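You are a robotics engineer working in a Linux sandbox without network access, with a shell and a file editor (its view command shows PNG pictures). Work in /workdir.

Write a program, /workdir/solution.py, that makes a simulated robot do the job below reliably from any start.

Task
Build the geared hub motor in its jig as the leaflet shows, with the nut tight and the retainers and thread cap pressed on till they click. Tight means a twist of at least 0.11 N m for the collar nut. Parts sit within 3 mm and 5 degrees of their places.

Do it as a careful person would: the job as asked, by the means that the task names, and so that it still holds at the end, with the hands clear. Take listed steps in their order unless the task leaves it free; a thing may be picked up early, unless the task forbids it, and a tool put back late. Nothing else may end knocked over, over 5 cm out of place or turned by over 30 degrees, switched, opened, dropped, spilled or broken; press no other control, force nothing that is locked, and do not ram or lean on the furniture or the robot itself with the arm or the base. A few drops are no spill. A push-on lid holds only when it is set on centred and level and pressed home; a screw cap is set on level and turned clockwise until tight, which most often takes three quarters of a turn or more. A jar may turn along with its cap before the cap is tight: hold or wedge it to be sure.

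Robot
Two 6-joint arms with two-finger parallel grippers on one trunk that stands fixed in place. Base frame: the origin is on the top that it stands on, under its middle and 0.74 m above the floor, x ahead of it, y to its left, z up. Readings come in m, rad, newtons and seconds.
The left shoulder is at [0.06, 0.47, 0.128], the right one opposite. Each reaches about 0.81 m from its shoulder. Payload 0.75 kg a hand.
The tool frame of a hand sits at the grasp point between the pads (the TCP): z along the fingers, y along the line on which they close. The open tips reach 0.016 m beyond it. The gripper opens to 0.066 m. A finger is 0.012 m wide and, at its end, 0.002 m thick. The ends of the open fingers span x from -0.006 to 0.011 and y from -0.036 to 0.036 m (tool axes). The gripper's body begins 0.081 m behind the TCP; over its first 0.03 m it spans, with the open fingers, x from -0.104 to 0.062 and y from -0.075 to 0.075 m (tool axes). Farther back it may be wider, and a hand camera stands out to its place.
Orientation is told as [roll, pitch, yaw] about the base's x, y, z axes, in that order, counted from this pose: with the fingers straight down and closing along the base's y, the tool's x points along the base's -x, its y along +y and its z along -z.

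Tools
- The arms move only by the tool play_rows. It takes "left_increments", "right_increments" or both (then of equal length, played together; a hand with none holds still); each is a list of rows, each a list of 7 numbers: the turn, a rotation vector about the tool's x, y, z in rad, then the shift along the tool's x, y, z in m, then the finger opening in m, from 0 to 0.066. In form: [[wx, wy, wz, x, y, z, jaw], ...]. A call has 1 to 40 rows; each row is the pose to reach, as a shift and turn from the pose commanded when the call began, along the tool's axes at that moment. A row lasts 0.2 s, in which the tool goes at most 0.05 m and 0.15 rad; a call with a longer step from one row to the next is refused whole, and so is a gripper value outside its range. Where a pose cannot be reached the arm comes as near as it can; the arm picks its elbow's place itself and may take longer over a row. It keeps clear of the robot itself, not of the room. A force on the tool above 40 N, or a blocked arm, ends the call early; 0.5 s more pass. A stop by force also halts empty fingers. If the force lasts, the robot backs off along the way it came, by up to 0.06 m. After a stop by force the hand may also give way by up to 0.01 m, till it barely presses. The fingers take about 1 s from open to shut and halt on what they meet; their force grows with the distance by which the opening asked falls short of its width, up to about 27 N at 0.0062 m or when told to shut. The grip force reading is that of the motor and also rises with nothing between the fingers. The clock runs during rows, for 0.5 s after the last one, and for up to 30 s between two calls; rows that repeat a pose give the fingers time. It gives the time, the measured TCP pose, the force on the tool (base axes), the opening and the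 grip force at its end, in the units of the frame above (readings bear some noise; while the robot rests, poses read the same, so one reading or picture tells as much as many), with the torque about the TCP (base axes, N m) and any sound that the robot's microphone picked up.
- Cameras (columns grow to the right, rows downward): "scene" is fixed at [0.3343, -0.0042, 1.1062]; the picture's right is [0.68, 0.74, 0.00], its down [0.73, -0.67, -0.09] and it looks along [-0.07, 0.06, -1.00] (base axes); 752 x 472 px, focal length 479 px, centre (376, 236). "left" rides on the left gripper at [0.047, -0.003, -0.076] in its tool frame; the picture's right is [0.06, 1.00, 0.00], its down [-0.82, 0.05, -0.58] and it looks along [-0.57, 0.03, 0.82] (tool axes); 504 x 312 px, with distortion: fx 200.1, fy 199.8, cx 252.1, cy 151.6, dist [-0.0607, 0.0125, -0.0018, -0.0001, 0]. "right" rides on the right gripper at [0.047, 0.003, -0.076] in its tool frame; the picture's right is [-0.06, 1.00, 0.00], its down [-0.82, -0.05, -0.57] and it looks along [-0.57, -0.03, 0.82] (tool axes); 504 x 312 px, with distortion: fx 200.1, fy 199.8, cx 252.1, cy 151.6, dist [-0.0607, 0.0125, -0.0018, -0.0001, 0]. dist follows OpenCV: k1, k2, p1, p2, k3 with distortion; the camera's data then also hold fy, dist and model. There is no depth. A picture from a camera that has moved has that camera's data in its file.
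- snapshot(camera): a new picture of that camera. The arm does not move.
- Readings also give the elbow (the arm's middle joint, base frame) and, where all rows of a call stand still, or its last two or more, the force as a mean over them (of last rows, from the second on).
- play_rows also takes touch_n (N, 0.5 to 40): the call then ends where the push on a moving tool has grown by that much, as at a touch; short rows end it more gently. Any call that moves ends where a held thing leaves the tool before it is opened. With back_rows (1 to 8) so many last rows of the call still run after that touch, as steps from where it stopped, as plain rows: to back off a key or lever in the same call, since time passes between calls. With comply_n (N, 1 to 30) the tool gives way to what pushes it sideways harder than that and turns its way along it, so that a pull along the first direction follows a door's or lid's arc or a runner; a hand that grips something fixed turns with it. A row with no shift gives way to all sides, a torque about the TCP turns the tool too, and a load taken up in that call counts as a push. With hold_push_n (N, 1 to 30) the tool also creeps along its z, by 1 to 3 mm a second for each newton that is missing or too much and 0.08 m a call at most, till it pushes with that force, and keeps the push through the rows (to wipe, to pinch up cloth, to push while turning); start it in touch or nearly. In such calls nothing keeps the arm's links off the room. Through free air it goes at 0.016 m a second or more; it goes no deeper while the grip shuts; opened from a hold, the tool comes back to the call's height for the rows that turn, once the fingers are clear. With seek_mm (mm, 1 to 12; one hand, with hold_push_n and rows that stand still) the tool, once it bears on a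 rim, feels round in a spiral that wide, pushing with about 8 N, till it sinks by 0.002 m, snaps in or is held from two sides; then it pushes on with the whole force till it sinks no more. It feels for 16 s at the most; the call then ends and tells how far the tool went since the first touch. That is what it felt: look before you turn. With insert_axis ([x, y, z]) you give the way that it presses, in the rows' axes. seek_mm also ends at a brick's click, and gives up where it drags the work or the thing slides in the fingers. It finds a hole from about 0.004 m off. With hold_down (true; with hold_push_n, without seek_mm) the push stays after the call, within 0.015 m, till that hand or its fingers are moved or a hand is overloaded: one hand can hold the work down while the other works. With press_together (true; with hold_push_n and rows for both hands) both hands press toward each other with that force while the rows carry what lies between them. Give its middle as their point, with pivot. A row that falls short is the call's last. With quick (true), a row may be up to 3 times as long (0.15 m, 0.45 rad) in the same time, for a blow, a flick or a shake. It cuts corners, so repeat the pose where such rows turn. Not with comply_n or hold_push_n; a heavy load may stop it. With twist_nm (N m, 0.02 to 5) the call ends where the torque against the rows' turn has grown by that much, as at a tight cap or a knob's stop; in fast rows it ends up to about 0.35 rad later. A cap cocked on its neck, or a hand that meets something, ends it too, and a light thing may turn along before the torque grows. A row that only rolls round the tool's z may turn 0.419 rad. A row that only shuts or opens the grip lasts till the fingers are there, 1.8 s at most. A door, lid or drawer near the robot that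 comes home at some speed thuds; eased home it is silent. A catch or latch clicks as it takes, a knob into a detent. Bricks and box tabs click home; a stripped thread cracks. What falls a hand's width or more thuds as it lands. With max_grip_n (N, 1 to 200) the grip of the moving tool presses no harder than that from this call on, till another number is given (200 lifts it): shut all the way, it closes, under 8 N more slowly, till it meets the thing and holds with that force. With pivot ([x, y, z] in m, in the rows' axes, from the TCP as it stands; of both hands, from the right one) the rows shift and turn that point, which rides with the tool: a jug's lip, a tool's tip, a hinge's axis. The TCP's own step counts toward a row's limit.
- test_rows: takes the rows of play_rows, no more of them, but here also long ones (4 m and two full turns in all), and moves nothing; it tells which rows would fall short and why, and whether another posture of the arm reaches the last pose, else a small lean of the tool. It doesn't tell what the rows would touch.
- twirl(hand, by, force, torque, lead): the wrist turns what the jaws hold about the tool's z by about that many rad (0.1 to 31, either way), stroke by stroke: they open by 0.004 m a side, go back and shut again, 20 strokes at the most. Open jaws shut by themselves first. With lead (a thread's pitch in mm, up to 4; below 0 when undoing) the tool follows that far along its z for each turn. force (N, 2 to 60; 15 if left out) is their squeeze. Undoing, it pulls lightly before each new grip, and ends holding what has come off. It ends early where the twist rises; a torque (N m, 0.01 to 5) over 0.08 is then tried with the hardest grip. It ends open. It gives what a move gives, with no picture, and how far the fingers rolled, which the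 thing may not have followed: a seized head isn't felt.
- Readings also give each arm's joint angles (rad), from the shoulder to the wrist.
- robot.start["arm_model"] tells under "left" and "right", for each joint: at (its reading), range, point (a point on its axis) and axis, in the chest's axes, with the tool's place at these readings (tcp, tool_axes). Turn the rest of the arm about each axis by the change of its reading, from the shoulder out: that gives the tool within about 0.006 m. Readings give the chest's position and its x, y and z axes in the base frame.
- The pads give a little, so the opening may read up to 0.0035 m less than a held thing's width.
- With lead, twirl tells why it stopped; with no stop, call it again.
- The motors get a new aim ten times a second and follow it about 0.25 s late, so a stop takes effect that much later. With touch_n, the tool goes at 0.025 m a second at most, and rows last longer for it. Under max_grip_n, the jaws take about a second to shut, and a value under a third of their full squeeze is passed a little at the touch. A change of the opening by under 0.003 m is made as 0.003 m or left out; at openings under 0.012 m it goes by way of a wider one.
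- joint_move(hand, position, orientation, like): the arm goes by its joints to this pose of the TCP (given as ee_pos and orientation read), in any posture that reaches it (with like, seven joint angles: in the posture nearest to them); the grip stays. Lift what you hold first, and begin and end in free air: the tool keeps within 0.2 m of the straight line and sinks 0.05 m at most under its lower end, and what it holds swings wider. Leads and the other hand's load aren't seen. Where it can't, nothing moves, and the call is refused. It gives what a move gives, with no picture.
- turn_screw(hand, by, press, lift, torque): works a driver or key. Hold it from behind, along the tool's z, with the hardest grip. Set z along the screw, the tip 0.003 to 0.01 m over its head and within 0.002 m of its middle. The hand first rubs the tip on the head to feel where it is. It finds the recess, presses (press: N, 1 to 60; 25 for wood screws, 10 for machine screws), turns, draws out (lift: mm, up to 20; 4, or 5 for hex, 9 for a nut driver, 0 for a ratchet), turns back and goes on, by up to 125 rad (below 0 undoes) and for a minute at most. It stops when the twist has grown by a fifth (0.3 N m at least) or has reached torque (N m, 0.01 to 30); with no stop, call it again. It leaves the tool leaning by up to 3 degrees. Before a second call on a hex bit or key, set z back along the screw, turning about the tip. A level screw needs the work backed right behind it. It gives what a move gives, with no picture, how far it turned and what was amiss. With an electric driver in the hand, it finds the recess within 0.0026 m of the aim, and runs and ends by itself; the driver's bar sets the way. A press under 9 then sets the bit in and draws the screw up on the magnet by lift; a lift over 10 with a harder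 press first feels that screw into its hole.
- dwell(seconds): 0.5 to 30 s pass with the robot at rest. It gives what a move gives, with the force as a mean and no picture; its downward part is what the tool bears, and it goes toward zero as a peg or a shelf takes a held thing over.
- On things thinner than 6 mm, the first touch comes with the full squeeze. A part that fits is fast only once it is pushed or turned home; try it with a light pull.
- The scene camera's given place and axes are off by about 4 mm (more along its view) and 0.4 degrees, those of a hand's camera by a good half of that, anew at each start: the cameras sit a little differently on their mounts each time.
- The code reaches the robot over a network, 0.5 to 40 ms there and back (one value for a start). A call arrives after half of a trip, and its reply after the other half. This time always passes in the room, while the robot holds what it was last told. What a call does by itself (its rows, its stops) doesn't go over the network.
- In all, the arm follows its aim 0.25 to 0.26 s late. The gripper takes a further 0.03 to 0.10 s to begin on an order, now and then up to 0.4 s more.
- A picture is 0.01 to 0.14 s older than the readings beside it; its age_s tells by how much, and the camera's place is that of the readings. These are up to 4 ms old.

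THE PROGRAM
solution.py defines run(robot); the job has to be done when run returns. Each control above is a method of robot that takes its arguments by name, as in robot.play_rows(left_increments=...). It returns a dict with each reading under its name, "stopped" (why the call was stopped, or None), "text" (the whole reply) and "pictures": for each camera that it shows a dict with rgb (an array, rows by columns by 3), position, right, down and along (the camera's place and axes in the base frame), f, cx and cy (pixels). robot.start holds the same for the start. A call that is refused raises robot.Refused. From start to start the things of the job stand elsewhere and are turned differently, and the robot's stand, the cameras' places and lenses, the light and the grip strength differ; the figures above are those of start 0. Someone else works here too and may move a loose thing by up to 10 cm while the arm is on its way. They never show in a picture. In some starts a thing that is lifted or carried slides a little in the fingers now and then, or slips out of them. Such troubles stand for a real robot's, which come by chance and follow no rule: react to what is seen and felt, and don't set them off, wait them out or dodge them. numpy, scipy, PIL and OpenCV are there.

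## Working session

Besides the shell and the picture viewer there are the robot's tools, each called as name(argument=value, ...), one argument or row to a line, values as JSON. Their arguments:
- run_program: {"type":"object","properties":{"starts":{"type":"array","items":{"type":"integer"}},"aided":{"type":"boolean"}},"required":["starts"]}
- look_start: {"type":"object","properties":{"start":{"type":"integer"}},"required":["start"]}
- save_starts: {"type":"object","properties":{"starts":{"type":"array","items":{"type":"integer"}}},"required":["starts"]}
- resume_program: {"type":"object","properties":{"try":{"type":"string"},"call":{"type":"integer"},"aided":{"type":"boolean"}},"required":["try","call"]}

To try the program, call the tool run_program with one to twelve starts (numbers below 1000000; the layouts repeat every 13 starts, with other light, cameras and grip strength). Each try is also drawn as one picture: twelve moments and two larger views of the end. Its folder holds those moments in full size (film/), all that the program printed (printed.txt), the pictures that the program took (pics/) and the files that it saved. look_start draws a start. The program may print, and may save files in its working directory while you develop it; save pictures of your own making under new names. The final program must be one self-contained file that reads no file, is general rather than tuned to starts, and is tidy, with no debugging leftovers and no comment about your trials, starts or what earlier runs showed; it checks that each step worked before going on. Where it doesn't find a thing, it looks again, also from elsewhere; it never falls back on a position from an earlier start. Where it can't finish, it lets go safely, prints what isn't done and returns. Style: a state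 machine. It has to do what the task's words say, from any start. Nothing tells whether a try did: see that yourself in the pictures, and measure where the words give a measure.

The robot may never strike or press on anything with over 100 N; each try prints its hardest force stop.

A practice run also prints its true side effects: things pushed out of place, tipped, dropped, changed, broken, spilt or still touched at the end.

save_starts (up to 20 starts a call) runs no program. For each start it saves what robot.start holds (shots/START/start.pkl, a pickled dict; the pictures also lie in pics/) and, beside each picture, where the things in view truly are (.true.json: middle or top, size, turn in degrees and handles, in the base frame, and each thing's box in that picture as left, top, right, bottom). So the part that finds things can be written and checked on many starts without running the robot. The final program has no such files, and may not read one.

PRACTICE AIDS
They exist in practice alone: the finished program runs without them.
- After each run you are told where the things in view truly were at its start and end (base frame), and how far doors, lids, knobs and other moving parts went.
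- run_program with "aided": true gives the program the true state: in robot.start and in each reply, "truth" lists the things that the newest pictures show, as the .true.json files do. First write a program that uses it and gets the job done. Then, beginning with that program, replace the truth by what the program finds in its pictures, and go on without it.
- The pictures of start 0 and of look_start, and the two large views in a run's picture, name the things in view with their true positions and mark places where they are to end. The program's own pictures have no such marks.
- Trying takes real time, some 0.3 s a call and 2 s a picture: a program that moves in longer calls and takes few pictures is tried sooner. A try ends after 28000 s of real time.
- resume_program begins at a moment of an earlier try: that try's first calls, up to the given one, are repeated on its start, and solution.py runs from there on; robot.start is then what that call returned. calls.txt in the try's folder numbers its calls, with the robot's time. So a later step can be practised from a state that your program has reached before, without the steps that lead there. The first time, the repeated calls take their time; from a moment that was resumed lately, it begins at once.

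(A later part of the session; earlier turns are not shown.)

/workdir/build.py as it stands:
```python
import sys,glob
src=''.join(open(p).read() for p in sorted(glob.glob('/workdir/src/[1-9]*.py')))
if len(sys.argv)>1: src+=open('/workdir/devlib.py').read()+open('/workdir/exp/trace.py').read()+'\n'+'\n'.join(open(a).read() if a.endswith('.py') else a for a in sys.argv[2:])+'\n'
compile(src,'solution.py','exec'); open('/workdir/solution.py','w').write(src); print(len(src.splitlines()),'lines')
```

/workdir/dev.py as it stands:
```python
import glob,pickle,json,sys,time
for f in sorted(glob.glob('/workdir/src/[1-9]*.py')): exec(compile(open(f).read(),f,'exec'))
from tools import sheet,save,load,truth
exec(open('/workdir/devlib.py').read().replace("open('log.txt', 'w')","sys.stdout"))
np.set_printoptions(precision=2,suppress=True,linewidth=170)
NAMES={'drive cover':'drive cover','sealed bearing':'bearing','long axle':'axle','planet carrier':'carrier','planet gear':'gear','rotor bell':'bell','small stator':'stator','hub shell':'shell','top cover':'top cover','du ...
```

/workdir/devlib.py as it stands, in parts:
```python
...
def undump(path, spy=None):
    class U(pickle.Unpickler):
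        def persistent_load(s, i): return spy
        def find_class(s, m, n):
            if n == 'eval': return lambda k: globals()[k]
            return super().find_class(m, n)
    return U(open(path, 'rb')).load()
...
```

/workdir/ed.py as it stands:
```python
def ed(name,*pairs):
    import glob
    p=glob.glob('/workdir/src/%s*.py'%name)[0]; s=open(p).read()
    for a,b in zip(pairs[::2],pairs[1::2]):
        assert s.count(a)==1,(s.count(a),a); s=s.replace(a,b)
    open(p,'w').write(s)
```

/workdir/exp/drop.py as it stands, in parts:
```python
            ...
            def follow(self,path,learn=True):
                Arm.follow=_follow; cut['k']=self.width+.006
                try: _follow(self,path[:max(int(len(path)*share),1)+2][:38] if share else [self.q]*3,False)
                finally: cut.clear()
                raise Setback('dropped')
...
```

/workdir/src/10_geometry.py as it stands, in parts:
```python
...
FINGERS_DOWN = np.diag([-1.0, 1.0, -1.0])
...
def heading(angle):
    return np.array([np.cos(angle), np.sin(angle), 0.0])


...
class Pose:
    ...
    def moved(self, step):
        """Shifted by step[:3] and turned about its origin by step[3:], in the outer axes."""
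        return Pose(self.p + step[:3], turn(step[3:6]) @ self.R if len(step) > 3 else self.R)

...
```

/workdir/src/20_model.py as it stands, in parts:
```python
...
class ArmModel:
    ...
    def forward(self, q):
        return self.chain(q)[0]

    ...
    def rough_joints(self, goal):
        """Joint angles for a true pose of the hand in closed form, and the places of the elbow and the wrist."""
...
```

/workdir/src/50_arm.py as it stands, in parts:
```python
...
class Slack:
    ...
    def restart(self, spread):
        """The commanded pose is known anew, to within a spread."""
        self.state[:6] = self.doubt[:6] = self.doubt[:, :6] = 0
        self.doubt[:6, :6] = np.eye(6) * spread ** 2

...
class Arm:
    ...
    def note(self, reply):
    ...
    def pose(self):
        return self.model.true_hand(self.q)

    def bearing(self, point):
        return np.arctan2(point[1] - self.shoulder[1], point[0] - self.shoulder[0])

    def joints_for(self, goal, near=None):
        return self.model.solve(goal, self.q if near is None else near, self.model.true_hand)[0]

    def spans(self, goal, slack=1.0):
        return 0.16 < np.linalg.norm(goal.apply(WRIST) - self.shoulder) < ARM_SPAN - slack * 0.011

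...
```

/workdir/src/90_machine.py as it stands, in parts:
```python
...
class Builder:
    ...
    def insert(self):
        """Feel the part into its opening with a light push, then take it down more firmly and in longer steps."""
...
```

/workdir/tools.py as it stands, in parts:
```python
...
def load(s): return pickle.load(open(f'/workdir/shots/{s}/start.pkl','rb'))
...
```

View /workdir/runs/055_start48/film.png

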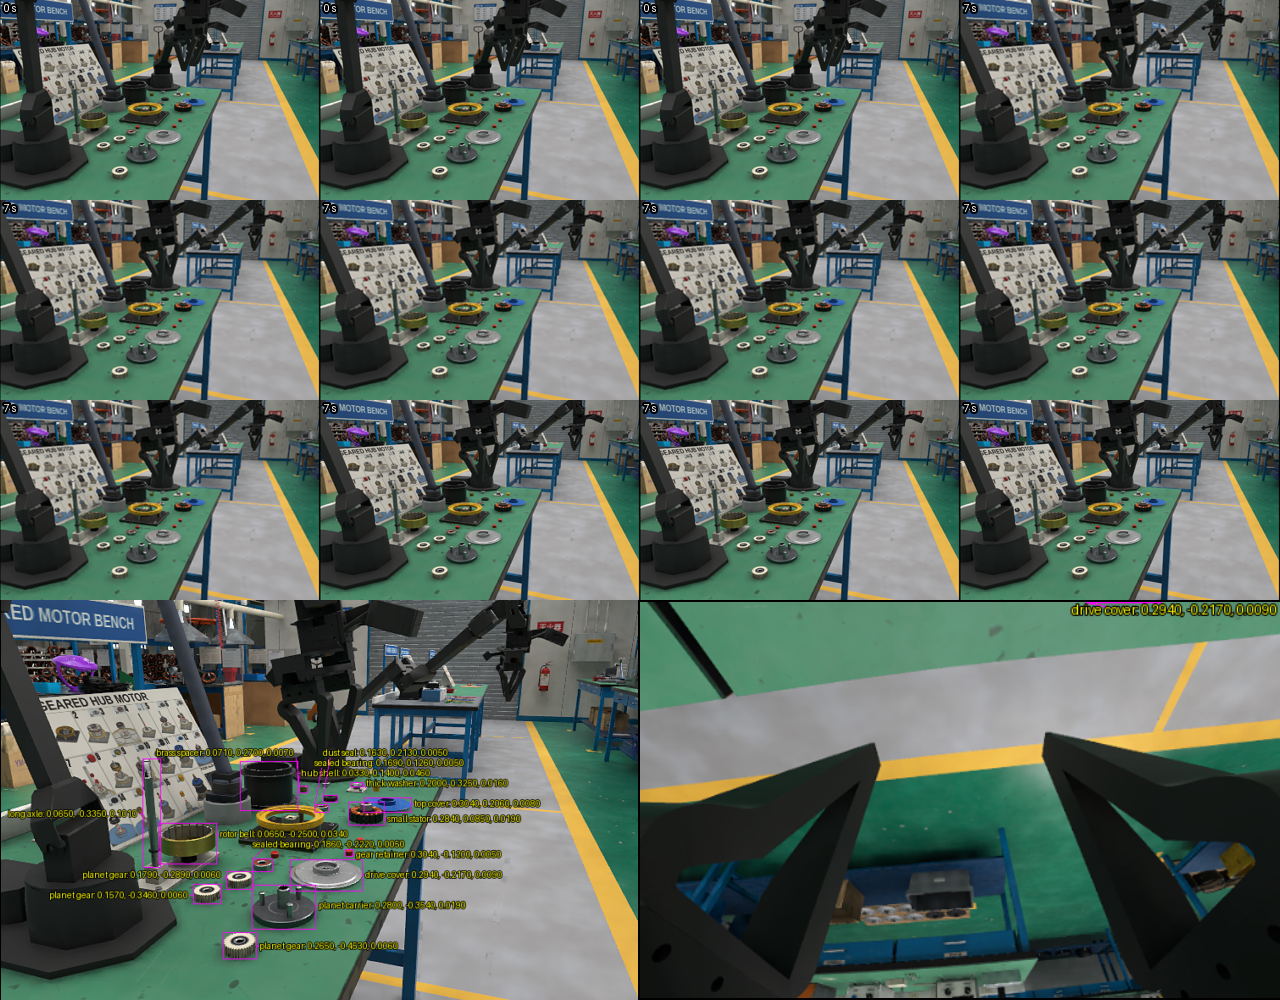

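```bash
cd /workdir && python - <<'E'
import sys; sys.argv=['x','']
from dev import *
np.set_printoptions(precision=3,suppress=True,linewidth=160)
M=undump('runs/055_start48/moves.pkl',None)
for m in M: print(m['n'],m['hand'],m['by'],'\n q0',m['q0'],'\n a0',m['a0'],'\n',m['aims'][[0,-1]],'\n q',m['q'],m['F'])
import pickle
s=pickle.load(open('shots/48/start.pkl','rb')); print([j['range'] for j in s['arm_model']['left']['joints']] if 'joints' in s['arm_model']['left'] else s['arm_model']['left'])
E
sed -n 1,135p src/20_model.py
```

```text
1 left follow/bend 
 q0 [0.984 0.897 0.152 0.001 2.119 0.978] 
 a0 [0.984 0.878 0.145 0.    2.119 0.978] 
 [[0.984 0.526 0.787 0.    1.819 0.978]
 [0.984 0.526 0.787 0.    1.819 0.978]] 
 q [0.984 0.944 0.086 0.    2.216 0.979] [ 11.4 -15.7  11.6]
2 right follow/travel 
 q0 [ 0.338  0.026  1.439 -0.004  1.693  0.337] 
 a0 [ 0.338  0.015  1.431 -0.004  1.693  0.337] 
 [[ 0.328 -0.025  1.48  -0.011  1.66   0.326]
 [ 0.256 -0.295  1.837 -0.047  1.411  0.258]] 
 q [ 0.262 -0.275  1.839 -0.046  1.411  0.261] [2.1 1.2 1.3]
3 left follow/travel 
 q0 [0.984 0.944 0.086 0.    2.216 0.979] 
 a0 [0.984 0.526 0.787 0.    1.819 0.978] 
 [[ 0.812  1.232 -0.646 -0.087  2.59   0.735]
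 [ 0.255  1.317 -1.452 -0.606  3.066 -0.353]] 
 q [ 0.279  0.765  0.274 -0.077  2.141  0.247] [-0.1  0.  -1.9]
{'at': [0.98402, 0.87441, 0.0, 0.196, 0.00052, 2.09736, 0.97861], 'range': [[-3.05433, 3.05433], [-1.81514, 1.22173], [0.0, 0.0], [0.03491, 3.10669], [-3.05433, 3.05433], [-1.8326, 2.19911], [-3.05433, 3.05433]], 'point': [[0.06, 0.47, -0.048], [0.06, 0.47, 0.0], [0.06, 0.47, 0.0], [0.2086, 0.2465, 0.1468], [0.3057, 0.1004, 0.2428], [0.3543, 0.0274, 0.2908], [0.3527, 0.0296, 0.1861]], 'axis': [[0.0, 0.0, -1.0], [0.8328, 0.5536, 0.0], [0.0, 0.0, 0.0], [0.8328, 0.5536, 0.0], [-0.4857, 0.7306, -0.4799], [0.8329, 0.5534, -0.0005], [0.0148, -0.0214, 0.9997]], 'slides': [False, False, False, False, False, False, False], 'tcp': [0.3514, 0.0316, 0.0911], 'tool_axes': [[-0.9999, 0.0049, 0.0141], [0.0052, 0.9998, 0.0213], [-0.014, 0.0214, -0.9997]]}


# ---------------------------------------------------------------- arm model and self-calibration

CAMERA_ON_HAND = np.array([0.047, 0.0, -0.076])
LINK_MASSES = (0.8, 0.32, 0.4, 0.12, 0.55)
ERROR_SPREAD = np.r_[np.array([0.6, 0.6, 0.6, 3, 3, 4]) * DEG,   # joint offsets
                     np.array([0.08, 0.15, 0.3]) * DEG,          # bending per N m
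                     [2 * MM] * 3, [0.3 * DEG] * 2,              # place of the arm's foot
                     [1 * MM] * 2,                               # link lengths
                     [4 * MM] * 3, [0.3 * DEG] * 3]              # camera mount
READING_NOISE = np.r_[[0.2 * MM] * 3, [0.05 * DEG] * 3]
FEATURE_NOISE = 0.6 / 200
MAP_PITCH = 0.8 * MM
BENCH_LOW, BENCH_HIGH = np.array([-0.10, -0.56]), np.array([0.43, 0.56])


class ArmModel:
    """Kinematics of one arm, and the errors that lie between its readings and its true pose."""

    def __init__(self, start, hand):
        model = start["arm_model"][hand]
        chest = np.array(start["chest position"])
        self.home = np.array(model["at"])[JOINTS]
        self.limits = np.array(model["range"])[JOINTS]
        self.points = np.array(model["point"])[JOINTS] + chest
        self.axes = unit(np.array(model["axis"])[JOINTS])
        self.tool = Pose(np.array(model["tcp"]) + chest, np.transpose(model["tool_axes"])).squared()
        self.mount = Pose(CAMERA_ON_HAND)
        self.fingers = Pose()
        self.forget()

    def forget(self):
        self.errors = np.zeros(len(ERROR_SPREAD))
        self.certainty = np.diag(ERROR_SPREAD ** -2.0)

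    def chain(self, q):
        """Tool pose, joint points and joint axes."""
        frame, points, axes = Pose(), [], []
        for point, axis, angle in zip(self.points, self.axes, q - self.home):
            points.append(frame.apply(point))
            axes.append(frame.R @ axis)
            R = turn(axis * angle)
            frame = frame @ Pose(point - R @ point, R)
        return frame @ self.tool, np.array(points), np.array(axes)

    def forward(self, q):
        return self.chain(q)[0]

    def jacobian(self, q, point=None):
        tool, points, axes = self.chain(q)
        return np.vstack([np.cross(axes, (tool.p if point is None else point) - points).T, axes.T])

    def solve(self, goal, q, forward=None):
        """Joint angles near q that give the goal, and the distance that remains."""
        q = np.array(q, float)
        for _ in range(50):
            gap = goal.minus((forward or self.forward)(q))
            if np.abs(gap).max() < 2e-6:
                break
            J = self.jacobian(q)
            step = np.linalg.solve(J.T @ J + 1e-6 * np.eye(6), J.T @ gap)
            q += step * min(1.0, 0.3 / np.abs(step).max())
        return q, np.abs(gap).max()

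    def rough_joints(self, goal):
        """Joint angles for a true pose of the hand in closed form, and the places of the elbow and the wrist."""
        shoulder, axes = self.points[1], self.axes
        upper, fore = self.points[2] - shoulder, self.points[4] - self.points[2]
        span = goal.apply(self.tool.local(self.points[4])) - shoulder
        bend = np.arccos(np.clip((span @ span - upper @ upper - fore @ fore) / 2 / np.sqrt(upper @ upper * (fore @ fore)), -1, 1))
        turns = np.zeros(6)
        turns[0] = angle_about(axes[0], upper + fore, span)
        turns[2] = bend - angle_about(axes[2], upper, fore)
        waist, elbow = turn(axes[0] * turns[0]), turn(axes[2] * turns[2])
        turns[1] = angle_about(axes[1], upper + elbow @ fore, span @ waist)
        lifted = waist @ turn(axes[1] * turns[1])
        wrist = (lifted @ elbow).T @ goal.R @ self.tool.R.T
        before = angle_about(axes[4], axes[3], axes[5])
        turns[4] = np.sign(before) * np.arccos(np.clip(axes[3] @ wrist @ axes[5], -1, 1)) - before
        nod = turn(axes[4] * turns[4])
        turns[3] = angle_about(axes[3], nod @ axes[5], wrist @ axes[5])
        turns[5] = angle_about(axes[5], axes[4], wrist @ axes[4] @ turn(axes[3] * turns[3]) @ nod)
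        return wrap(self.home + turns - self.errors[:6]), shoulder + lifted @ upper, shoulder + span

    def weight_torques(self, q):
        """The torque that the arm's own weight puts on each joint."""
        tool, points, axes = self.chain(q)
        centres = np.vstack([(points[1:5] + points[2:6]) / 2, tool.apply([-0.012, 0, -0.09])])
        levers = np.triu(np.ones((6, 5)), -1)[..., None] * (centres - points[:, None]) * np.array(LINK_MASSES)[:, None]
        moments = 9.81 * levers.sum(1)
        return moments[:, 0] * axes[:, 1] - moments[:, 1] * axes[:, 0]

    def load_torques(self, q, weight):
        """The torque that a weight in the hand puts on each joint."""
        return -weight * self.jacobian(q)[2]

    def true_tool(self, q, errors=None):
        e = self.errors if errors is None else errors
        bent = q + e[:6]
        bent[[1, 2, 4]] += e[6:9] * self.weight_torques(q)[[1, 2, 4]]
        tool, points, _ = self.chain(bent)
        tool.p += e[14] * unit(points[2] - points[1]) + e[15] * unit(points[4] - points[2])
        tip = turn([e[12], e[13], 0])
        return Pose(points[0] - tip @ points[0] + e[9:12], tip) @ tool

    def true_camera(self, q, errors=None):
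        e = self.errors if errors is None else errors
        return self.true_tool(q, e) @ self.mount.moved(e[16:22])

    def true_hand(self, q):
        """True pose of the grasp point between the finger pads."""
        return self.true_camera(q) @ self.fingers


def bench_mask(rgb):
    """Pixels that show the green bench top."""
    red, green, blue = cv2.split(cv2.GaussianBlur(rgb, (0, 0), 1).astype(np.float32) + 1)
    mask = ((green > 1.1 * red) & (green > 1.03 * blue) & (green > 60)).astype(np.uint8)
    return cv2.erode(cv2.morphologyEx(mask, cv2.MORPH_CLOSE, np.ones((3, 3))), np.ones((7, 7)))


def bench_features(view):
    """Stains on the bench top: their rays in the view and their descriptors seen from above."""
    foot = view.pose.p[:2]
    reach = min(0.36, 2.0 * view.pose.p[2])
    low, high = np.maximum(foot - reach, BENCH_LOW), np.minimum(foot + reach, BENCH_HIGH)
    grid = level_grid(low, high, MAP_PITCH, 0.0).astype(np.float32)
    pixels = view.pixels(grid)
    shade = sample(np.log(view.rgb[..., 1].astype(np.float32) + 5), pixels, cv2.INTER_CUBIC)
    mask = sample(bench_mask(view.rgb), pixels, cv2.INTER_NEAREST)
    mask = (mask * (np.linalg.norm(grid[..., :2] - foot, axis=-1) < reach)).astype(np.float32)
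    ground = cv2.GaussianBlur(shade * mask, (0, 0), 10) / (cv2.GaussianBlur(mask, (0, 0), 10) + 1e-4)
    image = np.clip(128 + 400 * cv2.GaussianBlur((shade - ground) * mask, (0, 0), 1.2), 0, 255).astype(np.uint8)
    sift = cv2.SIFT_create(contrastThreshold=0.02)
```

```bash
cd /workdir && python - <<'E'
from ed import ed
ed('50','''        """Draw the hand in if the arm is stretched out."""
        if not self.spans(self.pose):
            goal = self.pose.moved(-0.03 * heading(self.bearing(self.pose.p)))
            self.slack.restart(5e-3)
            self.follow([self.joints_for(goal, self.model.rough_joints(goal)[0])] * 2, learn=False)
''','''        """Draw a stretched arm in by its joints, so that the elbow goes upwards."""
        if not self.spans(self.pose):
            aim = self.model.rough_joints(self.pose.moved(-0.04 * heading(self.bearing(self.pose.p))))[0]
            goal = self.model.forward(aim)
            angles = Rotation.from_matrix(goal.R @ FINGERS_DOWN).as_euler("xyz")
            self.note(self.robot.joint_move(hand=self.hand, position=goal.p.tolist(), orientation=angles.tolist(),
                                            like=np.insert(aim, 2, 0).tolist()))
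            self.aim = aim
            self.slack.restart(3e-3)
''')
E
cat ev.py; for r in 048 050 052; do python ev.py $r; done 2>&1 | cut -c1-220 | head -60; cat src/40_space.py
```

```text
import sys,glob,re
for r in sorted(sum([glob.glob('runs/%s_start*'%a) for a in sys.argv[1:]],[])):
    st=''; out=[]
    for l in open(r+'/log.txt'):
        if re.match(r'[A-Z_]+ \d',l): st=' '.join(l.split()[:3])+'#'+l.split('call ')[1].split()[0]
        if 'SETBACK' in l and re.search('left the tool|has left',l) and not st.startswith(('PRESS',)) and not ('bell' in st and '047' in r): out.append(st)
    if out: print(r[5:],out)
048_start29 ['GRASP 14 bearing#690', 'CARRY 18 nut#938']
048_start30 ['GRASP 13 top#582', 'CARRY 14 bearing#640']
050_start37 ['GRASP 0 drive#69']
052_start49 ['CARRY 12 shell#630', 'CARRY 17 washer#891']


# ---------------------------------------------------------------- free space

TIP = np.array([4.5, 0, 16]) * MM
FINGER_SECTIONS = np.array([[16, 0, 9, 0, 2], [0, -6, 12.5, 1.5, 8.7], [-20, -13.4, 17, 3.6, 17],
                            [-40, -22, 25, 5, 24], [-52, -25, 27, 6, 26], [-72, -20, 18, 7, 27]])
HAND_BOXES = [(-21, 18, 77, -96, -72), (18, 38, 10, -92, -82), (38, 63, 14, -94, -70), (-38, -21, 40, -94, -84),
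              (-108, -84, 25, -125, -92), (-84, -62, 25, -138, -99), (-62, -25, 25, -132, -108)]
ARM_FEET = ((0.06, 0.47), (0.06, -0.47))


def post(centre, top, radius, half=(0, 0), yaw=0.0):
    """An upright obstacle: a rectangle of given half sides, grown by a radius."""
    return [centre[0], centre[1], top, radius, *half, yaw]


# The camera pole, and the arms' feet with their boxes and eight-sided plates.
FIXED_POSTS = np.array([post((0, 0), 0.062, 0.05), post((0, 0), 0.11, 0.034), post((-0.012, 0), 0.2, 0.03), post((-0.05, 0), 1.0, 0.045)]
                       + [post(foot, top, radius) for foot in ARM_FEET for top, radius in ((0.085, 0.075), (0.19, 0.06))]
                       + [post((x - 0.13, y), 0.072, 0.003, (0.07, 0.05)) for x, y in ARM_FEET]
                       + [post(foot, 0.022, 0.003, (0.098, 0.039), n * 45 * DEG) for foot in ARM_FEET for n in range(4)])


def fixed_posts(views):
    """All that stands fixed. The leaflet leans back behind the pole, as far to the sides as no view shows the bench there."""
    line = np.linspace([-0.16, -0.33, 0], [-0.16, 0.33, 0], 67)
    hidden = np.ones(len(line), bool)
    for view in views:
        hidden &= ~view.sees(line) | (sample(tints_of(view)[..., 0].copy(), view.pixels(line)) < 0.8)
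    right, left = (line[hidden] if hidden.any() else line)[[0, -1], 1]
    leaflet = [post((-0.27 - 0.35 * z, (left + right) / 2), z + 0.05, 0, (0.2, (left - right) / 2 + 0.025)) for z in np.arange(6) * 0.05]
    return np.array([*FIXED_POSTS, *leaflet])


def box_points(x0, x1, half, z0, z1):
    axes = [np.linspace(a, b, int((b - a) / 8) + 2) for a, b in ((x0, x1), (-half, half))]
    return np.stack(np.meshgrid(*axes, [z0, z1]), -1).reshape(-1, 3)


def finger_points():
    heights = np.r_[np.arange(16, -20, -4), np.arange(-20, -73, -8)]
    sections = np.array([np.interp(-heights, -FINGER_SECTIONS[:, 0], column) for column in FINGER_SECTIONS.T]).T
    return np.array([[x, y, z] for z, x0, x1, y0, y1 in sections for x in np.linspace(x0, x1, 5) for y in (y0, y1)])


FINGER_POINTS = finger_points() * MM
BODY_POINTS = np.vstack([box_points(*box) for box in HAND_BOXES]) * MM
WRIST_POINTS = np.linspace([0, 0, -0.128], [0, 0, -0.2], 4)


def balls(points, radius):
    return np.c_[points, np.full(len(points), radius)]


@functools.lru_cache(16)
def hand_balls(width):
    """The hand as balls (x, y, z, radius) in its own axes."""
    finger = FINGER_POINTS + [0, width / 2, 0]
    return np.vstack([balls(finger, 0), balls(finger * [1, -1, 1], 0), balls(BODY_POINTS, 3 * MM), balls(WRIST_POINTS, 0.036)])


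def solid_hand(width):
    """The hand with the room between its fingers filled, so that nothing gets between them."""
    return np.vstack([hand_balls(width), hand_balls(width / 3)[:2 * len(FINGER_POINTS):3]])


def load_balls(shape, pose):
    """A held part as balls."""
    points = [[*radius * heading(angle)[:2], z] for _, radius, bottom, top in shape.tubes
              for z in np.linspace(bottom, top, int((top - bottom) / 0.012) + 2)
              for angle in np.linspace(0, 2 * np.pi, int(radius / 0.0015) + 4, endpoint=False)]
    return balls(pose.apply(points), 2 * MM)


def gaps_aside(x, y, posts):
    """For each post and point, the level distance between them."""
    px, py, _, radius, half_x, half_y, yaw = posts.T[..., None]
    along = np.abs((x - px) * np.cos(yaw) + (y - py) * np.sin(yaw)) - half_x
    across = np.abs((y - py) * np.cos(yaw) - (x - px) * np.sin(yaw)) - half_y
    return np.hypot(np.maximum(along, 0), np.maximum(across, 0)) + np.minimum(np.maximum(along, across), 0) - radius


def gaps(cloud, pose, posts):
    """For each ball that rides on a pose, its gap to the bench or the nearest post."""
    x, y, z = pose.apply(cloud[:, :3]).T.astype(np.float32)
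    reach = np.hypot(x - x.mean(), y - y.mean()).max() + 0.045
    near = posts[(posts[:, 2] > z.min() - 0.045) & (gaps_aside(x.mean(), y.mean(), posts)[:, 0] < reach)].astype(np.float32)
    aside, above = gaps_aside(x, y, near), z - near[:, 2:3]
    apart = np.where((aside > 0) & (above > 0), np.hypot(aside, above), np.maximum(aside, above))
    return np.minimum(z, apart.min(0, initial=1)) - cloud[:, 3]


def hand_at(point, R, tip=TIP):
    """The hand's pose with given axes and a point of it, by default the middle between its fingertips, at a point."""
    return Pose(point - R @ tip, R)
```

```bash
cd /workdir && cat src/30_edges.py; cat dev.py
```

```text
# ---------------------------------------------------------------- fitting outlines to pictures

EDGE_STEP = 0.25
EDGE_NOISE = 0.35


class Outline:
    """Points on a body's edges, their tangents, and the change of colour towards the tangent's right."""

    def __init__(self, points, tangents, contrasts):
        self.points = np.asarray(points, float)
        self.tangents = np.broadcast_to(tangents, self.points.shape)
        self.contrasts = np.broadcast_to(contrasts, self.points.shape)

    def only(self, keep):
        return Outline(self.points[keep], self.tangents[keep], self.contrasts[keep])

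    @staticmethod
    def join(outlines):
        return Outline(*(np.vstack([getattr(o, name) for o in outlines])
                         for name in ("points", "tangents", "contrasts")))

    def project(self, view, pose):
        """Pixels and unit normals in a view."""
        pixels = view.pixels(pose.apply(self.points))
        along = unit(view.pixels(pose.apply(self.points + 1e-5 * self.tangents)) - pixels + 1e-12)
        return pixels, np.c_[-along[:, 1], along[:, 0]]


def segment(start, end, count, contrast):
    start, end = np.asarray(start, float), np.asarray(end, float)
    return Outline(np.linspace(start, end, count), unit(end - start), contrast)


def expected_part(change, contrasts):
    """How much of a change of colour is the expected one; no contrast means that any will do."""
    return np.where(contrasts.any(-1), (change * contrasts).sum(-1), np.linalg.norm(change, axis=-1) / 3 ** 0.5)


def edge_strengths(view, pixels, normals, contrasts, reach):
    """Offsets along the normals and the strength of the expected edge at each."""
    offsets = np.arange(-reach - 0.75, reach + 0.76, EDGE_STEP)
    lines = pixels[:, None] + offsets[:, None] * normals[:, None]
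    aside = 0.8 * np.c_[normals[:, 1], -normals[:, 0]][:, None]
    colours = sum(sample(view.smooth(), lines + k * aside, cv2.INTER_CUBIC) for k in (-1, 0, 1)) / 3
    return offsets[2:-2], expected_part(colours[:, 4:] - colours[:, :-4], contrasts[:, None])


def find_edges(view, pixels, normals, contrasts, reach):
    """The best edge near each pixel and a weight for it."""
    offsets, strength = edge_strengths(view, pixels, normals, contrasts, reach)
    middle = strength[:, 1:-1]
    peaks = (middle >= strength[:, :-2]) & (middle > strength[:, 2:])
    merit = peaks * np.maximum(middle, 0) * np.exp(-0.7 * (offsets[1:-1] / reach) ** 2)
    rows, best = np.arange(len(pixels)), merit.argmax(1) + 1
    before, peak, after = (strength[rows, best + k] for k in (-1, 0, 1))
    shift = offsets[best] + EDGE_STEP * np.clip(0.5 * (before - after) / (before - 2 * peak + after - 1e-9), -1, 1)
    weight = (merit.max(1) > 0) * np.clip((peak - 3) / 9, 0, 1)
    return pixels + shift[:, None] * normals, weight


class Fit:
    """A body's pose fitted to edges. The columns of freedom are its likely steps away from the guess."""

    def __init__(self, views, outline_of, guess, freedom, reaches=(3, 2, 1.5, 1.5), start=0.0):
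        amounts = np.zeros(freedom.shape[1]) + start
        self.support, self.count = 0.0, 0
        for reach in reaches:
            pose = guess.moved(freedom @ amounts)
            seen = []
            for view in views:
                outline = outline_of(view, pose)
                if len(outline.points):
                    pixels, normals = outline.project(view, pose)
                    seen.append((view, outline.points, normals,
                                 *find_edges(view, pixels, normals, outline.contrasts, reach)))
            if not seen:
                break
            weight = np.concatenate([entry[4] for entry in seen])

            def misses(step):
                trial = guess.moved(freedom @ (amounts + step))
                return np.concatenate([((view.pixels(trial.apply(points)) - found) * normals).sum(1)
                                       for view, points, normals, found, _ in seen])

            miss, J = slopes(misses, len(amounts), 1e-3)
            step = np.zeros(len(amounts))
            for scale in np.geomspace(reach, 0.3 * reach, 5):
                trust = weight / (1 + ((miss + J @ step) / scale) ** 2) ** 2 / EDGE_NOISE ** 2 / 4
                normal = J.T @ (J * trust[:, None]) + np.eye(len(amounts))
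                step = -np.linalg.solve(normal, J.T @ (trust * miss) + amounts)
            amounts = amounts + step
            self.count = len(miss)
            self.support = np.mean(weight * (np.abs(miss + J @ step) < 0.6))
        self.pose = guess.moved(freedom @ amounts)
        self.merit = self.support - 0.006 * amounts @ amounts


def edge_merits(views, outline_of, guess, steps):
    """For each step away from the guess, how well the outline then lies on edges."""
    turns = Rotation.from_rotvec(steps[:, 3:]).as_matrix() @ guess.R
    merits = [np.zeros((len(steps), 1))]
    for view in views:
        outline = outline_of(view, guess)
        outline = outline.only(slice(None, None, len(outline.points) // 120 + 1))
        if len(outline.points):
            pixels, ahead = (view.pixels(points @ turns.transpose(0, 2, 1) + (guess.p + steps[:, None, :3]))
                             for points in (outline.points, outline.points + 1e-4 * outline.tangents))
            along, slope = unit(ahead - pixels + 1e-12), sample(view.gradient(), pixels)
            change = slope[..., 3:] * along[..., :1] - slope[..., :3] * along[..., 1:]
            merits.append(np.tanh(expected_part(change, outline.contrasts) / 10))
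    return np.hstack(merits).mean(1)


def best_fit(views, outline_of, guesses, freedom, tries=600):
    """The best of the fits that begin at the most promising ones of many poses round the guesses."""
    amounts = np.random.default_rng(0).normal(0, 1.2, (tries, freedom.shape[1])) * (np.arange(tries) > 0)[:, None]
    merits = np.array([edge_merits(views, outline_of, guess, amounts @ freedom.T) for guess in guesses])
    merits -= 0.006 * (amounts ** 2).sum(1)
    fits = []
    for _ in range(4):
        n, best = np.unravel_index(merits.argmax(), merits.shape)
        fits.append(Fit(views, outline_of, guesses[n], freedom, (2.5, 1.5, 1.5), amounts[best]))
        merits[n, np.linalg.norm(amounts - amounts[best], axis=1) < 0.5] = -np.inf
    return max(fits, key=lambda fit: fit.merit)


def freedom(shift, twist=(0, 0, 0), axes=np.eye(3), lever=(0, 0, 0)):
    """Likely shifts along and turns about the given axes, as steps of a pose that lies a lever off the pivot."""
    steps = np.kron(np.eye(2), axes) * np.r_[shift, twist]
    steps[:3] += np.cross(steps[3:].T, lever).T
    return steps[:, steps.any(0)]


FINGER_EDGES = np.array([[[14.22, 12.04, -8], [9.89, 3.34, 13]],
                         [[7, 0, 15.9], [1.5, 0, 15.7]],
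                         [[-1.34, 0.23, 13], [-13.44, 3.57, -20]]]) * MM


FINGER_BLOCKS = np.array([[[9.3, 0, 16], [9.3, 2.2, 16], [0, 0, 16], [0, 2.2, 16],
                           [20, 5, -40], [20, 24, -40], [-22, 5, -42], [-22, 24, -42]],
                          [[24, 6, -37], [24, 25, -37], [27, 7, -50], [27, 26, -50],
                           [18, 7, -68], [18, 27, -68], [-24, 6, -56], [-24, 26, -56]]]) * MM


def cover_fingers(view, hand, width):
    """Mark the pixels that the fingers hide."""
    for block in FINGER_BLOCKS:
        for side in (-1, 1):
            corners = (block + [0, width / 2, 0]) * [1, side, 1]
            points = np.linspace(corners[:, None], corners, 8).reshape(-1, 3)
            pixels = np.clip(view.pixels(hand.apply(points)), -900, 1400)
            cv2.fillConvexPoly(view.covered, cv2.convexHull(np.int32(np.rint(pixels))), 1)
    view.covered = cv2.dilate(view.covered, np.ones((5, 5), np.uint8))


def finger_outline(width):
    edges = []
    for side in (-1, 1):
        for ends, count in zip(FINGER_EDGES, (20, 8, 24)):
            start, end = ((ends + [0, width / 2, 0]) * [1, side, 1])[::side]
            edges.append(segment(start, end, count, [0, 1, 0]))
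    return Outline.join(edges)


def find_fingers(views, mount, width):
    """The hand's pose in its camera's axes, from the open fingers' outline in the mean of some views."""
    mean = copy.copy(views[0])
    mean.rgb = np.mean([view.rgb for view in views], 0)
    mean.pose = Pose(CAMERA_ON_HAND + [0, mount.p[1], 0], mount.R)
    outline = finger_outline(width)
    fit = Fit([mean], lambda view, pose: outline, Pose(), freedom([3 * MM] * 3, [0.3 * DEG] * 3), (14, 7, 3, 1.5, 1.5))
    return mean.pose.inverse() @ fit.pose, fit.support
import glob,pickle,json,sys,time
for f in sorted(glob.glob('/workdir/src/[1-9]*.py')): exec(compile(open(f).read(),f,'exec'))
from tools import sheet,save,load,truth
exec(open('/workdir/devlib.py').read().replace("open('log.txt', 'w')","sys.stdout"))
np.set_printoptions(precision=2,suppress=True,linewidth=170)
NAMES={'drive cover':'drive cover','sealed bearing':'bearing','long axle':'axle','planet carrier':'carrier','planet gear':'gear','rotor bell':'bell','small stator':'stator','hub shell':'shell','top cover':'top cover','dust seal':'seal','brass spacer':'spacer','thick washer':'washer','gear retainer':'retainer','collar nut':'nut','thread cap':'cap'}
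```

```bash
cd /workdir && grep -n "class Spy" -A16 devlib.py && python build.py dev && cp -r src src_056
```

```text
8:class Spy:
9-    def __init__(s, robot): s.r = robot; s.start = robot.start; s.n = 0; s.Refused = robot.Refused; s.rec = []
10-    def __getattr__(s, name):
11-        def f(**k):
12-            o = getattr(s.r, name)(**k); s.n += 1
13-            s.rec.append((name, k, {a: b for a, b in o.items() if a != 'pictures'}))
14-            return o
15-        return f
16-class _P(pickle.Pickler):
17-    def persistent_id(s, o): return 'robot' if isinstance(o, Spy) else None
18-    def reducer_override(s, o):
19-        if isinstance(o, View): o.blurred = None
20-        if isinstance(o, type) and globals().get(o.__name__) is o and o.__module__ == Pose.__module__: return (eval, (o.__name__,))
21-        return NotImplemented
22-def dump(path, obj):
23-    with open(path, 'wb') as f: _P(f).dump(obj)
24-def undump(path, spy=None):
2493 lines
```

run_program(
  starts=[48,53,54,55,56,57,58,59,60,61],
  aided=true,
)

```text
start 48: the program ran to its end; ended at 1725 s after 981 calls; force stops 0; side effects: none; picture: runs/056_start48/film.png
truly, at the start (base frame, m): drive cover middle [0.294, -0.217, 0.009], turned 94.0 degrees; sealed bearing middle [0.186, -0.222, 0.005], turned 97.0 degrees; long axle middle [0.065, -0.335, 0.101], turned 90.0 degrees; planet carrier middle [0.28, -0.354, 0.019], turned 99.0 degrees; planet gear middle [0.179, -0.289, 0.006], turned 96.0 degrees; planet gear middle [0.157, -0.346, 0.006], turned 79.0 degrees; planet gear middle [0.265, -0.453, 0.006], turned 57.0 degrees; rotor bell middle [0.065, -0.25, 0.034], turned 90.0 degrees; small stator middle [0.284, 0.085, 0.019], turned 86.0 degrees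; hub shell middle [0.033, 0.14, 0.046], turned 89.0 degrees; top cover middle [0.304, 0.206, 0.008], turned 92.0 degrees; sealed bearing middle [0.169, 0.126, 0.005], turned 114.0 degrees; dust seal middle [0.163, 0.213, 0.005], turned 122.0 degrees; brass spacer middle [0.071, 0.27, 0.007], turned 105.0 degrees; thick washer middle [0.2, 0.325, 0.016], turned 90.0 degrees; gear retainer middle [0.304, -0.12, 0.005], turned 127.0 degrees
truly, at the end (base frame, m): drive cover middle [0.17, -0.06, 0.049], turned 124.0 degrees; hub shell middle [0.17, -0.061, 0.091], turned 154.0 degrees; top cover middle [0.17, -0.061, 0.141], turned 62.0 degrees; dust seal middle [0.17, -0.061, 0.154], turned -73.0 degrees; brass spacer middle [0.17, -0.061, 0.166], turned 89.0 degrees; thick washer middle [0.17, -0.061, 0.175], turned -1.0 degrees; collar nut middle [0.17, -0.061, 0.183], turned -42.0 degrees; thread cap middle [0.17, -0.061, 0.197], turned 13.0 degrees
The hub motor is built.
calls 981 real 3544 cpu 210 mem 403 0surv:BLOCK

start 53: the program ran to its end; ended at 1724 s after 1039 calls; force stops 0; side effects: none; picture: runs/056_start53/film.png
truly, at the start (base frame, m): drive cover middle [0.277, -0.145, 0.009], turned 92.0 degrees; sealed bearing middle [0.056, -0.065, 0.005], turned 90.0 degrees; long axle middle [0.065, -0.235, 0.101], turned 90.0 degrees; planet carrier middle [0.315, -0.28, 0.019], turned 111.0 degrees; planet gear middle [0.159, -0.161, 0.006], turned 62.0 degrees; planet gear middle [0.172, -0.23, 0.006], turned 60.0 degrees; rotor bell middle [0.065, -0.15, 0.034], turned 90.0 degrees; small stator middle [0.32, 0.188, 0.019], turned 105.0 degrees; hub shell middle [0.035, 0.194, 0.046], turned 72.0 degrees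; top cover middle [0.303, 0.323, 0.008], turned 88.0 degrees; sealed bearing middle [0.169, 0.23, 0.005], turned 123.0 degrees; dust seal middle [0.168, 0.371, 0.005], turned 100.0 degrees; brass spacer middle [0.108, 0.358, 0.007], turned 97.0 degrees; thick washer middle [0.2, 0.425, 0.016], turned 90.0 degrees; gear retainer middle [0.361, 0.022, 0.005], turned 87.0 degrees; gear retainer middle [0.283, 0.003, 0.005], turned 65.0 degrees
truly, at the end (base frame, m): hub shell middle [0.17, 0.04, 0.091], turned 64.0 degrees; top cover middle [0.17, 0.04, 0.141], turned 43.0 degrees; dust seal middle [0.17, 0.04, 0.154], turned 8.0 degrees; thick washer middle [0.17, 0.04, 0.174], turned 12.0 degrees; collar nut middle [0.17, 0.04, 0.183], turned 28.0 degrees; thread cap middle [0.17, 0.04, 0.197], turned 42.0 degrees
The hub motor is built.
calls 1039 real 3574 cpu 206 mem 390 1insex4 3carr:SLIP 3reco 3sear

start 54: the program ran to its end; ended at 1551 s after 864 calls; force stops 0; side effects: none; picture: runs/056_start54/film.png
truly, at the start (base frame, m): drive cover middle [0.313, -0.159, 0.009], turned 92.0 degrees; sealed bearing middle [0.052, -0.112, 0.005], turned 92.0 degrees; long axle middle [0.065, -0.285, 0.101], turned 90.0 degrees; planet carrier middle [0.306, -0.351, 0.019], turned 68.0 degrees; planet gear middle [0.155, -0.133, 0.006], turned 78.0 degrees; planet gear middle [0.195, -0.232, 0.006], turned 115.0 degrees; planet gear middle [0.199, -0.331, 0.006], turned 76.0 degrees; rotor bell middle [0.065, -0.2, 0.034], turned 90.0 degrees; small stator middle [0.336, 0.155, 0.019], turned 105.0 degrees; hub shell middle [0.018, 0.166, 0.046], turned 110.0 degrees; top cover middle [0.293, 0.292, 0.008], turned 92.0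 degrees; sealed bearing middle [0.235, 0.128, 0.005], turned 56.0 degrees; dust seal middle [0.173, 0.242, 0.005], turned 102.0 degrees; thick washer middle [0.2, 0.375, 0.016], turned 90.0 degrees; gear retainer middle [0.345, -0.019, 0.005], turned 102.0 degrees; gear retainer middle [0.306, -0.066, 0.005], turned 112.0 degrees
truly, at the end (base frame, m): drive cover middle [0.17, -0.01, 0.049], turned 122.0 degrees; long axle middle [0.17, -0.01, 0.105], turned 91.0 degrees; hub shell middle [0.17, -0.011, 0.091], turned 135.0 degrees; top cover middle [0.17, -0.01, 0.141], turned 47.0 degrees; dust seal middle [0.17, -0.01, 0.155], turned 87.0 degrees; brass spacer middle [0.17, -0.01, 0.166], turned 136.0 degrees; thick washer middle [0.182, 0.009, 0.153], turned -5.0 degrees; collar nut middle [0.111, 0.354, 0.007], turned 114.0 degrees; thread cap middle [0.19, 0.423, 0.007], turned 127.0 degrees
Stopped: no arm can take the washer to its seat. Not fitted: washer, nut, cap.
calls 864 real 2836 cpu 557 mem 387 1sear 17carr:SLIP 17reco 17sear 17choo:the_washer_to_its_seatx13

start 55: the program ran to its end; ended at 1702 s after 988 calls; force stops 0; side effects: none; picture: runs/056_start55/film.png
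truly, at the start (base frame, m): drive cover middle [0.299, -0.14, 0.009], turned 96.0 degrees; sealed bearing middle [0.156, -0.081, 0.005], turned 109.0 degrees; long axle middle [0.065, -0.235, 0.101], turned 90.0 degrees; planet carrier middle [0.324, -0.304, 0.019], turned 101.0 degrees; planet gear middle [0.154, -0.163, 0.006], turned 94.0 degrees; planet gear middle [0.146, -0.247, 0.006], turned 104.0 degrees; planet gear middle [0.068, -0.314, 0.006], turned 81.0 degrees; rotor bell middle [0.065, -0.15, 0.034], turned 90.0 degrees; small stator middle [0.317, 0.183, 0.019], turned 77.0 degrees; hub shell middle [0.022, 0.229, 0.046], turned 85.0 degrees; top cover middle [0.312, 0.321, 0.008], turned 98.0 degrees; sealed bearing middle [0.144, 0.219, 0.005], turned 106.0 degrees; dust seal middle [0.146, 0.283, 0.005], turned 85.0 degrees; brass spacer middle [0.125, 0.337, 0.007], turned 74.0 degrees; thick washer middle [0.2, 0.425, 0.016], turned 90.0 degrees; gear retainer middle [0.362, 0.026, 0.005], turned 108.0 degrees
truly, at the end (base frame, m): hub shell middle [0.17, 0.039, 0.091], turned 92.0 degrees; top cover middle [0.17, 0.04, 0.141], turned 52.0 degrees; dust seal middle [0.17, 0.041, 0.154], turned 52.0 degrees; thick washer middle [0.17, 0.041, 0.174], turned 12.0 degrees; collar nut middle [0.17, 0.041, 0.183], turned 88.0 degrees; thread cap middle [0.17, 0.041, 0.197], turned 3.0 degrees
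The hub motor is built.
calls 988 real 3378 cpu 198 mem 391

start 56: the program ran to its end; ended at 1714 s after 1010 calls; force stops 0; side effects: none; picture: runs/056_start56/film.png
truly, at the start (base frame, m): drive cover middle [0.329, -0.217, 0.009], turned 87.0 degrees; sealed bearing middle [0.236, -0.151, 0.005], turned 96.0 degrees; long axle middle [0.115, -0.285, 0.101], turned 90.0 degrees; planet carrier middle [0.343, -0.372, 0.019], turned 64.0 degrees; planet gear middle [0.22, -0.225, 0.006], turned 122.0 degrees; planet gear middle [0.228, -0.288, 0.006], turned 83.0 degrees; planet gear middle [0.169, -0.387, 0.006], turned 82.0 degrees; rotor bell middle [0.115, -0.2, 0.034], turned 90.0 degrees; small stator middle [0.352, 0.104, 0.019], turned 89.0 degrees; hub shell middle [0.062, 0.16, 0.046], turned 95.0 degrees; top cover middle [0.351, 0.282, 0.008], turned 102.0 degrees; sealed bearing middle [0.269, 0.111, 0.005], turned 87.0 degrees; dust seal middle [0.105, 0.3, 0.005], turned 91.0 degrees; brass spacer middle [0.204, 0.165, 0.007], turned 83.0 degrees; thick washer middle [0.25, 0.375, 0.016], turned 90.0 degrees; gear retainer middle [0.332, -0.094, 0.005], turned 76.0 degrees
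truly, at the end (base frame, m): hub shell middle [0.221, -0.01, 0.091], turned 102.0 degrees; top cover middle [0.22, -0.01, 0.141], turned 56.0 degrees; dust seal middle [0.22, -0.01, 0.154], turned 73.0 degrees; thick washer middle [0.22, -0.01, 0.174], turned 27.0 degrees; collar nut middle [0.22, -0.01, 0.183], turned 27.0 degrees; thread cap middle [0.22, -0.01, 0.197], turned -70.0 degrees
The hub motor is built.
calls 1010 real 3395 cpu 196 mem 394 3reac 3sear

start 57: the program ran to its end; ended at 1680 s after 970 calls; force stops 0; side effects: none; picture: runs/056_start57/film.png
truly, at the start (base frame, m): drive cover middle [0.311, -0.124, 0.009], turned 79.0 degrees; sealed bearing middle [0.159, -0.073, 0.005], turned 90.0 degrees; long axle middle [0.065, -0.235, 0.101], turned 90.0 degrees; planet carrier middle [0.342, -0.267, 0.019], turned 90.0 degrees; planet gear middle [0.183, -0.152, 0.006], turned 57.0 degrees; planet gear middle [0.18, -0.221, 0.006], turned 120.0 degrees; planet gear middle [0.229, -0.299, 0.006], turned 70.0 degrees; rotor bell middle [0.065, -0.15, 0.034], turned 90.0 degrees; small stator middle [0.317, 0.181, 0.019], turned 103.0 degrees; hub shell middle [0.047, 0.225, 0.046], turned 108.0 degrees; top cover middle [0.296, 0.323, 0.008], turned 83.0 degrees; sealed bearing middle [0.187, 0.223, 0.005], turned 108.0 degrees; dust seal middle [0.171, 0.368, 0.005], turned 86.0 degrees; brass spacer middle [0.179, 0.281, 0.007], turned 95.0 degrees; thick washer middle [0.2, 0.425, 0.016], turned 90.0 degrees; gear retainer middle [0.219, -0.1, 0.005], turned 93.0 degrees
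truly, at the end (base frame, m): drive cover middle [0.17, 0.04, 0.049], turned 94.0 degrees; hub shell middle [0.17, 0.04, 0.091], turned 84.0 degrees; top cover middle [0.17, 0.04, 0.141], turned 38.0 degrees; dust seal middle [0.17, 0.04, 0.154], turned 52.0 degrees; brass spacer middle [0.17, 0.04, 0.165], turned 61.0 degrees; thick washer middle [0.17, 0.04, 0.174], turned 11.0 degrees; collar nut middle [0.17, 0.04, 0.183], turned 161.0 degrees; thread cap middle [0.17, 0.04, 0.197], turned 49.0 degrees
The hub motor is built.
calls 970 real 3420 cpu 205 mem 385

start 58: the program ran to its end; ended at 1700 s after 980 calls; force stops 0; side effects: none; picture: runs/056_start58/film.png
truly, at the start (base frame, m): drive cover middle [0.288, -0.176, 0.009], turned 98.0 degrees; long axle middle [0.065, -0.285, 0.101], turned 90.0 degrees; planet carrier middle [0.301, -0.304, 0.019], turned 87.0 degrees; planet gear middle [0.18, -0.222, 0.006], turned 87.0 degrees; planet gear middle [0.215, -0.283, 0.006], turned 80.0 degrees; planet gear middle [0.249, -0.391, 0.006], turned 109.0 degrees; rotor bell middle [0.065, -0.2, 0.034], turned 90.0 degrees; small stator middle [0.322, 0.105, 0.019], turned 84.0 degrees; hub shell middle [0.006, 0.179, 0.046], turned 71.0 degrees; top cover middle [0.279, 0.258, 0.008], turned 93.0 degrees; sealed bearing middle [0.19, 0.134, 0.005], turned 63.0 degrees; dust seal middle [0.181, 0.232, 0.005], turned 108.0 degrees; brass spacer middle [0.041, 0.308, 0.007], turned 81.0 degrees; thick washer middle [0.2, 0.375, 0.016], turned 90.0 degrees; gear retainer middle [0.305, -0.056, 0.005], turned 86.0 degrees; gear retainer middle [0.357, -0.035, 0.005], turned 124.0 degrees
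truly, at the end (base frame, m): hub shell middle [0.17, -0.01, 0.091], turned 92.0 degrees; top cover middle [0.17, -0.01, 0.141], turned 63.0 degrees; dust seal middle [0.17, -0.01, 0.154], turned 77.0 degrees; thick washer middle [0.17, -0.011, 0.174], turned 28.0 degrees; collar nut middle [0.17, -0.01, 0.183], turned 89.0 degrees; thread cap middle [0.17, -0.01, 0.197], turned 36.0 degrees
The hub motor is built.
calls 980 real 3472 cpu 193 mem 375

start 59: the program ran to its end; ended at 1738 s after 1017 calls; force stops 0; side effects: none; picture: runs/056_start59/film.png
truly, at the start (base frame, m): drive cover middle [0.291, -0.172, 0.009], turned 78.0 degrees; sealed bearing middle [0.142, -0.071, 0.005], turned 87.0 degrees; long axle middle [0.065, -0.235, 0.101], turned 90.0 degrees; planet carrier middle [0.306, -0.302, 0.019], turned 90.0 degrees; planet gear middle [0.172, -0.134, 0.006], turned 104.0 degrees; planet gear middle [0.172, -0.21, 0.006], turned 113.0 degrees; planet gear middle [0.166, -0.296, 0.006], turned 130.0 degrees; rotor bell middle [0.065, -0.15, 0.034], turned 90.0 degrees; small stator middle [0.33, 0.154, 0.019], turned 89.0 degrees; hub shell middle [0.016, 0.147, 0.046], turned 76.0 degrees; top cover middle [0.32, 0.304, 0.008], turned 91.0 degrees; sealed bearing middle [0.176, 0.157, 0.005], turned 98.0 degrees; dust seal middle [0.178, 0.266, 0.005], turned 57.0 degrees; brass spacer middle [-0.005, 0.325, 0.007], turned 118.0 degrees; thick washer middle [0.2, 0.425, 0.016], turned 90.0 degrees; gear retainer middle [0.329, -0.071, 0.005], turned 123.0 degrees
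truly, at the end (base frame, m): drive cover middle [0.17, 0.04, 0.049], turned 108.0 degrees; hub shell middle [0.169, 0.04, 0.091], turned 78.0 degrees; top cover middle [0.17, 0.04, 0.141], turned 45.0 degrees; dust seal middle [0.17, 0.04, 0.154], turned 24.0 degrees; brass spacer middle [0.17, 0.04, 0.165], turned 129.0 degrees; thick washer middle [0.17, 0.04, 0.174], turned 12.0 degrees; collar nut middle [0.17, 0.04, 0.183], turned 28.0 degrees; thread cap middle [0.17, 0.04, 0.197], turned -12.0 degrees
The hub motor is built.
calls 1017 real 3614 cpu 205 mem 396

start 60: the program ran to its end; ended at 1718 s after 996 calls; force stops 0; side effects: none; picture: runs/056_start60/film.png
truly, at the start (base frame, m): drive cover middle [0.302, -0.142, 0.009], turned 74.0 degrees; sealed bearing middle [0.176, -0.073, 0.005], turned 85.0 degrees; long axle middle [0.065, -0.235, 0.101], turned 90.0 degrees; planet carrier middle [0.281, -0.313, 0.019], turned 76.0 degrees; planet gear middle [0.171, -0.174, 0.006], turned 105.0 degrees; planet gear middle [0.154, -0.251, 0.006], turned 78.0 degrees; planet gear middle [0.156, -0.31, 0.006], turned 86.0 degrees; rotor bell middle [0.065, -0.15, 0.034], turned 90.0 degrees; small stator middle [0.296, 0.191, 0.019], turned 98.0 degrees; hub shell middle [-0.007, 0.168, 0.046], turned 90.0 degrees; top cover middle [0.304, 0.332, 0.008], turned 87.0 degrees; sealed bearing middle [0.158, 0.227, 0.005], turned 122.0 degrees; dust seal middle [0.173, 0.303, 0.005], turned 117.0 degrees; brass spacer middle [0.059, 0.305, 0.007], turned 59.0 degrees; thick washer middle [0.2, 0.425, 0.016], turned 90.0 degrees; gear retainer middle [0.335, -0.019, 0.005], turned 50.0 degrees
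truly, at the end (base frame, m): drive cover middle [0.17, 0.04, 0.049], turned 89.0 degrees; hub shell middle [0.17, 0.04, 0.091], turned 84.0 degrees; top cover middle [0.17, 0.04, 0.141], turned 41.0 degrees; dust seal middle [0.17, 0.04, 0.154], turned 84.0 degrees; brass spacer middle [0.17, 0.04, 0.165], turned 55.0 degrees; thick washer middle [0.17, 0.04, 0.174], turned 12.0 degrees; collar nut middle [0.17, 0.04, 0.183], turned 87.0 degrees; thread cap middle [0.17, 0.04, 0.197], turned 0.0 degrees
The hub motor is built.
calls 996 real 3496 cpu 202 mem 395

start 61: the program ran to its end; ended at 1785 s after 1010 calls; force stops 0; side effects: none; picture: runs/056_start61/film.png
truly, at the start (base frame, m): drive cover middle [0.294, -0.217, 0.009], turned 94.0 degrees; sealed bearing middle [0.186, -0.222, 0.005], turned 97.0 degrees; long axle middle [0.065, -0.335, 0.101], turned 90.0 degrees; planet carrier middle [0.28, -0.354, 0.019], turned 99.0 degrees; planet gear middle [0.179, -0.289, 0.006], turned 96.0 degrees; planet gear middle [0.157, -0.346, 0.006], turned 79.0 degrees; planet gear middle [0.265, -0.453, 0.006], turned 57.0 degrees; rotor bell middle [0.065, -0.25, 0.034], turned 90.0 degrees; small stator middle [0.284, 0.085, 0.019], turned 86.0 degrees; hub shell middle [0.033, 0.14, 0.046], turned 89.0 degrees; top cover middle [0.304, 0.206, 0.008], turned 92.0 degrees; sealed bearing middle [0.169, 0.126, 0.005], turned 114.0 degrees; dust seal middle [0.163, 0.213, 0.005], turned 122.0 degrees; brass spacer middle [0.071, 0.27, 0.007], turned 105.0 degrees; thick washer middle [0.2, 0.325, 0.016], turned 90.0 degrees; gear retainer middle [0.304, -0.12, 0.005], turned 127.0 degrees
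truly, at the end (base frame, m): hub shell middle [0.17, -0.061, 0.091], turned 154.0 degrees; top cover middle [0.17, -0.061, 0.141], turned 61.0 degrees; dust seal middle [0.17, -0.06, 0.154], turned -75.0 degrees; thick washer middle [0.17, -0.06, 0.174], turned 43.0 degrees; collar nut middle [0.17, -0.06, 0.183], turned -46.0 degrees; thread cap middle [0.17, -0.06, 0.197], turned 15.0 degrees
The hub motor is built.
calls 1010 real 3662 cpu 194 mem 388
```

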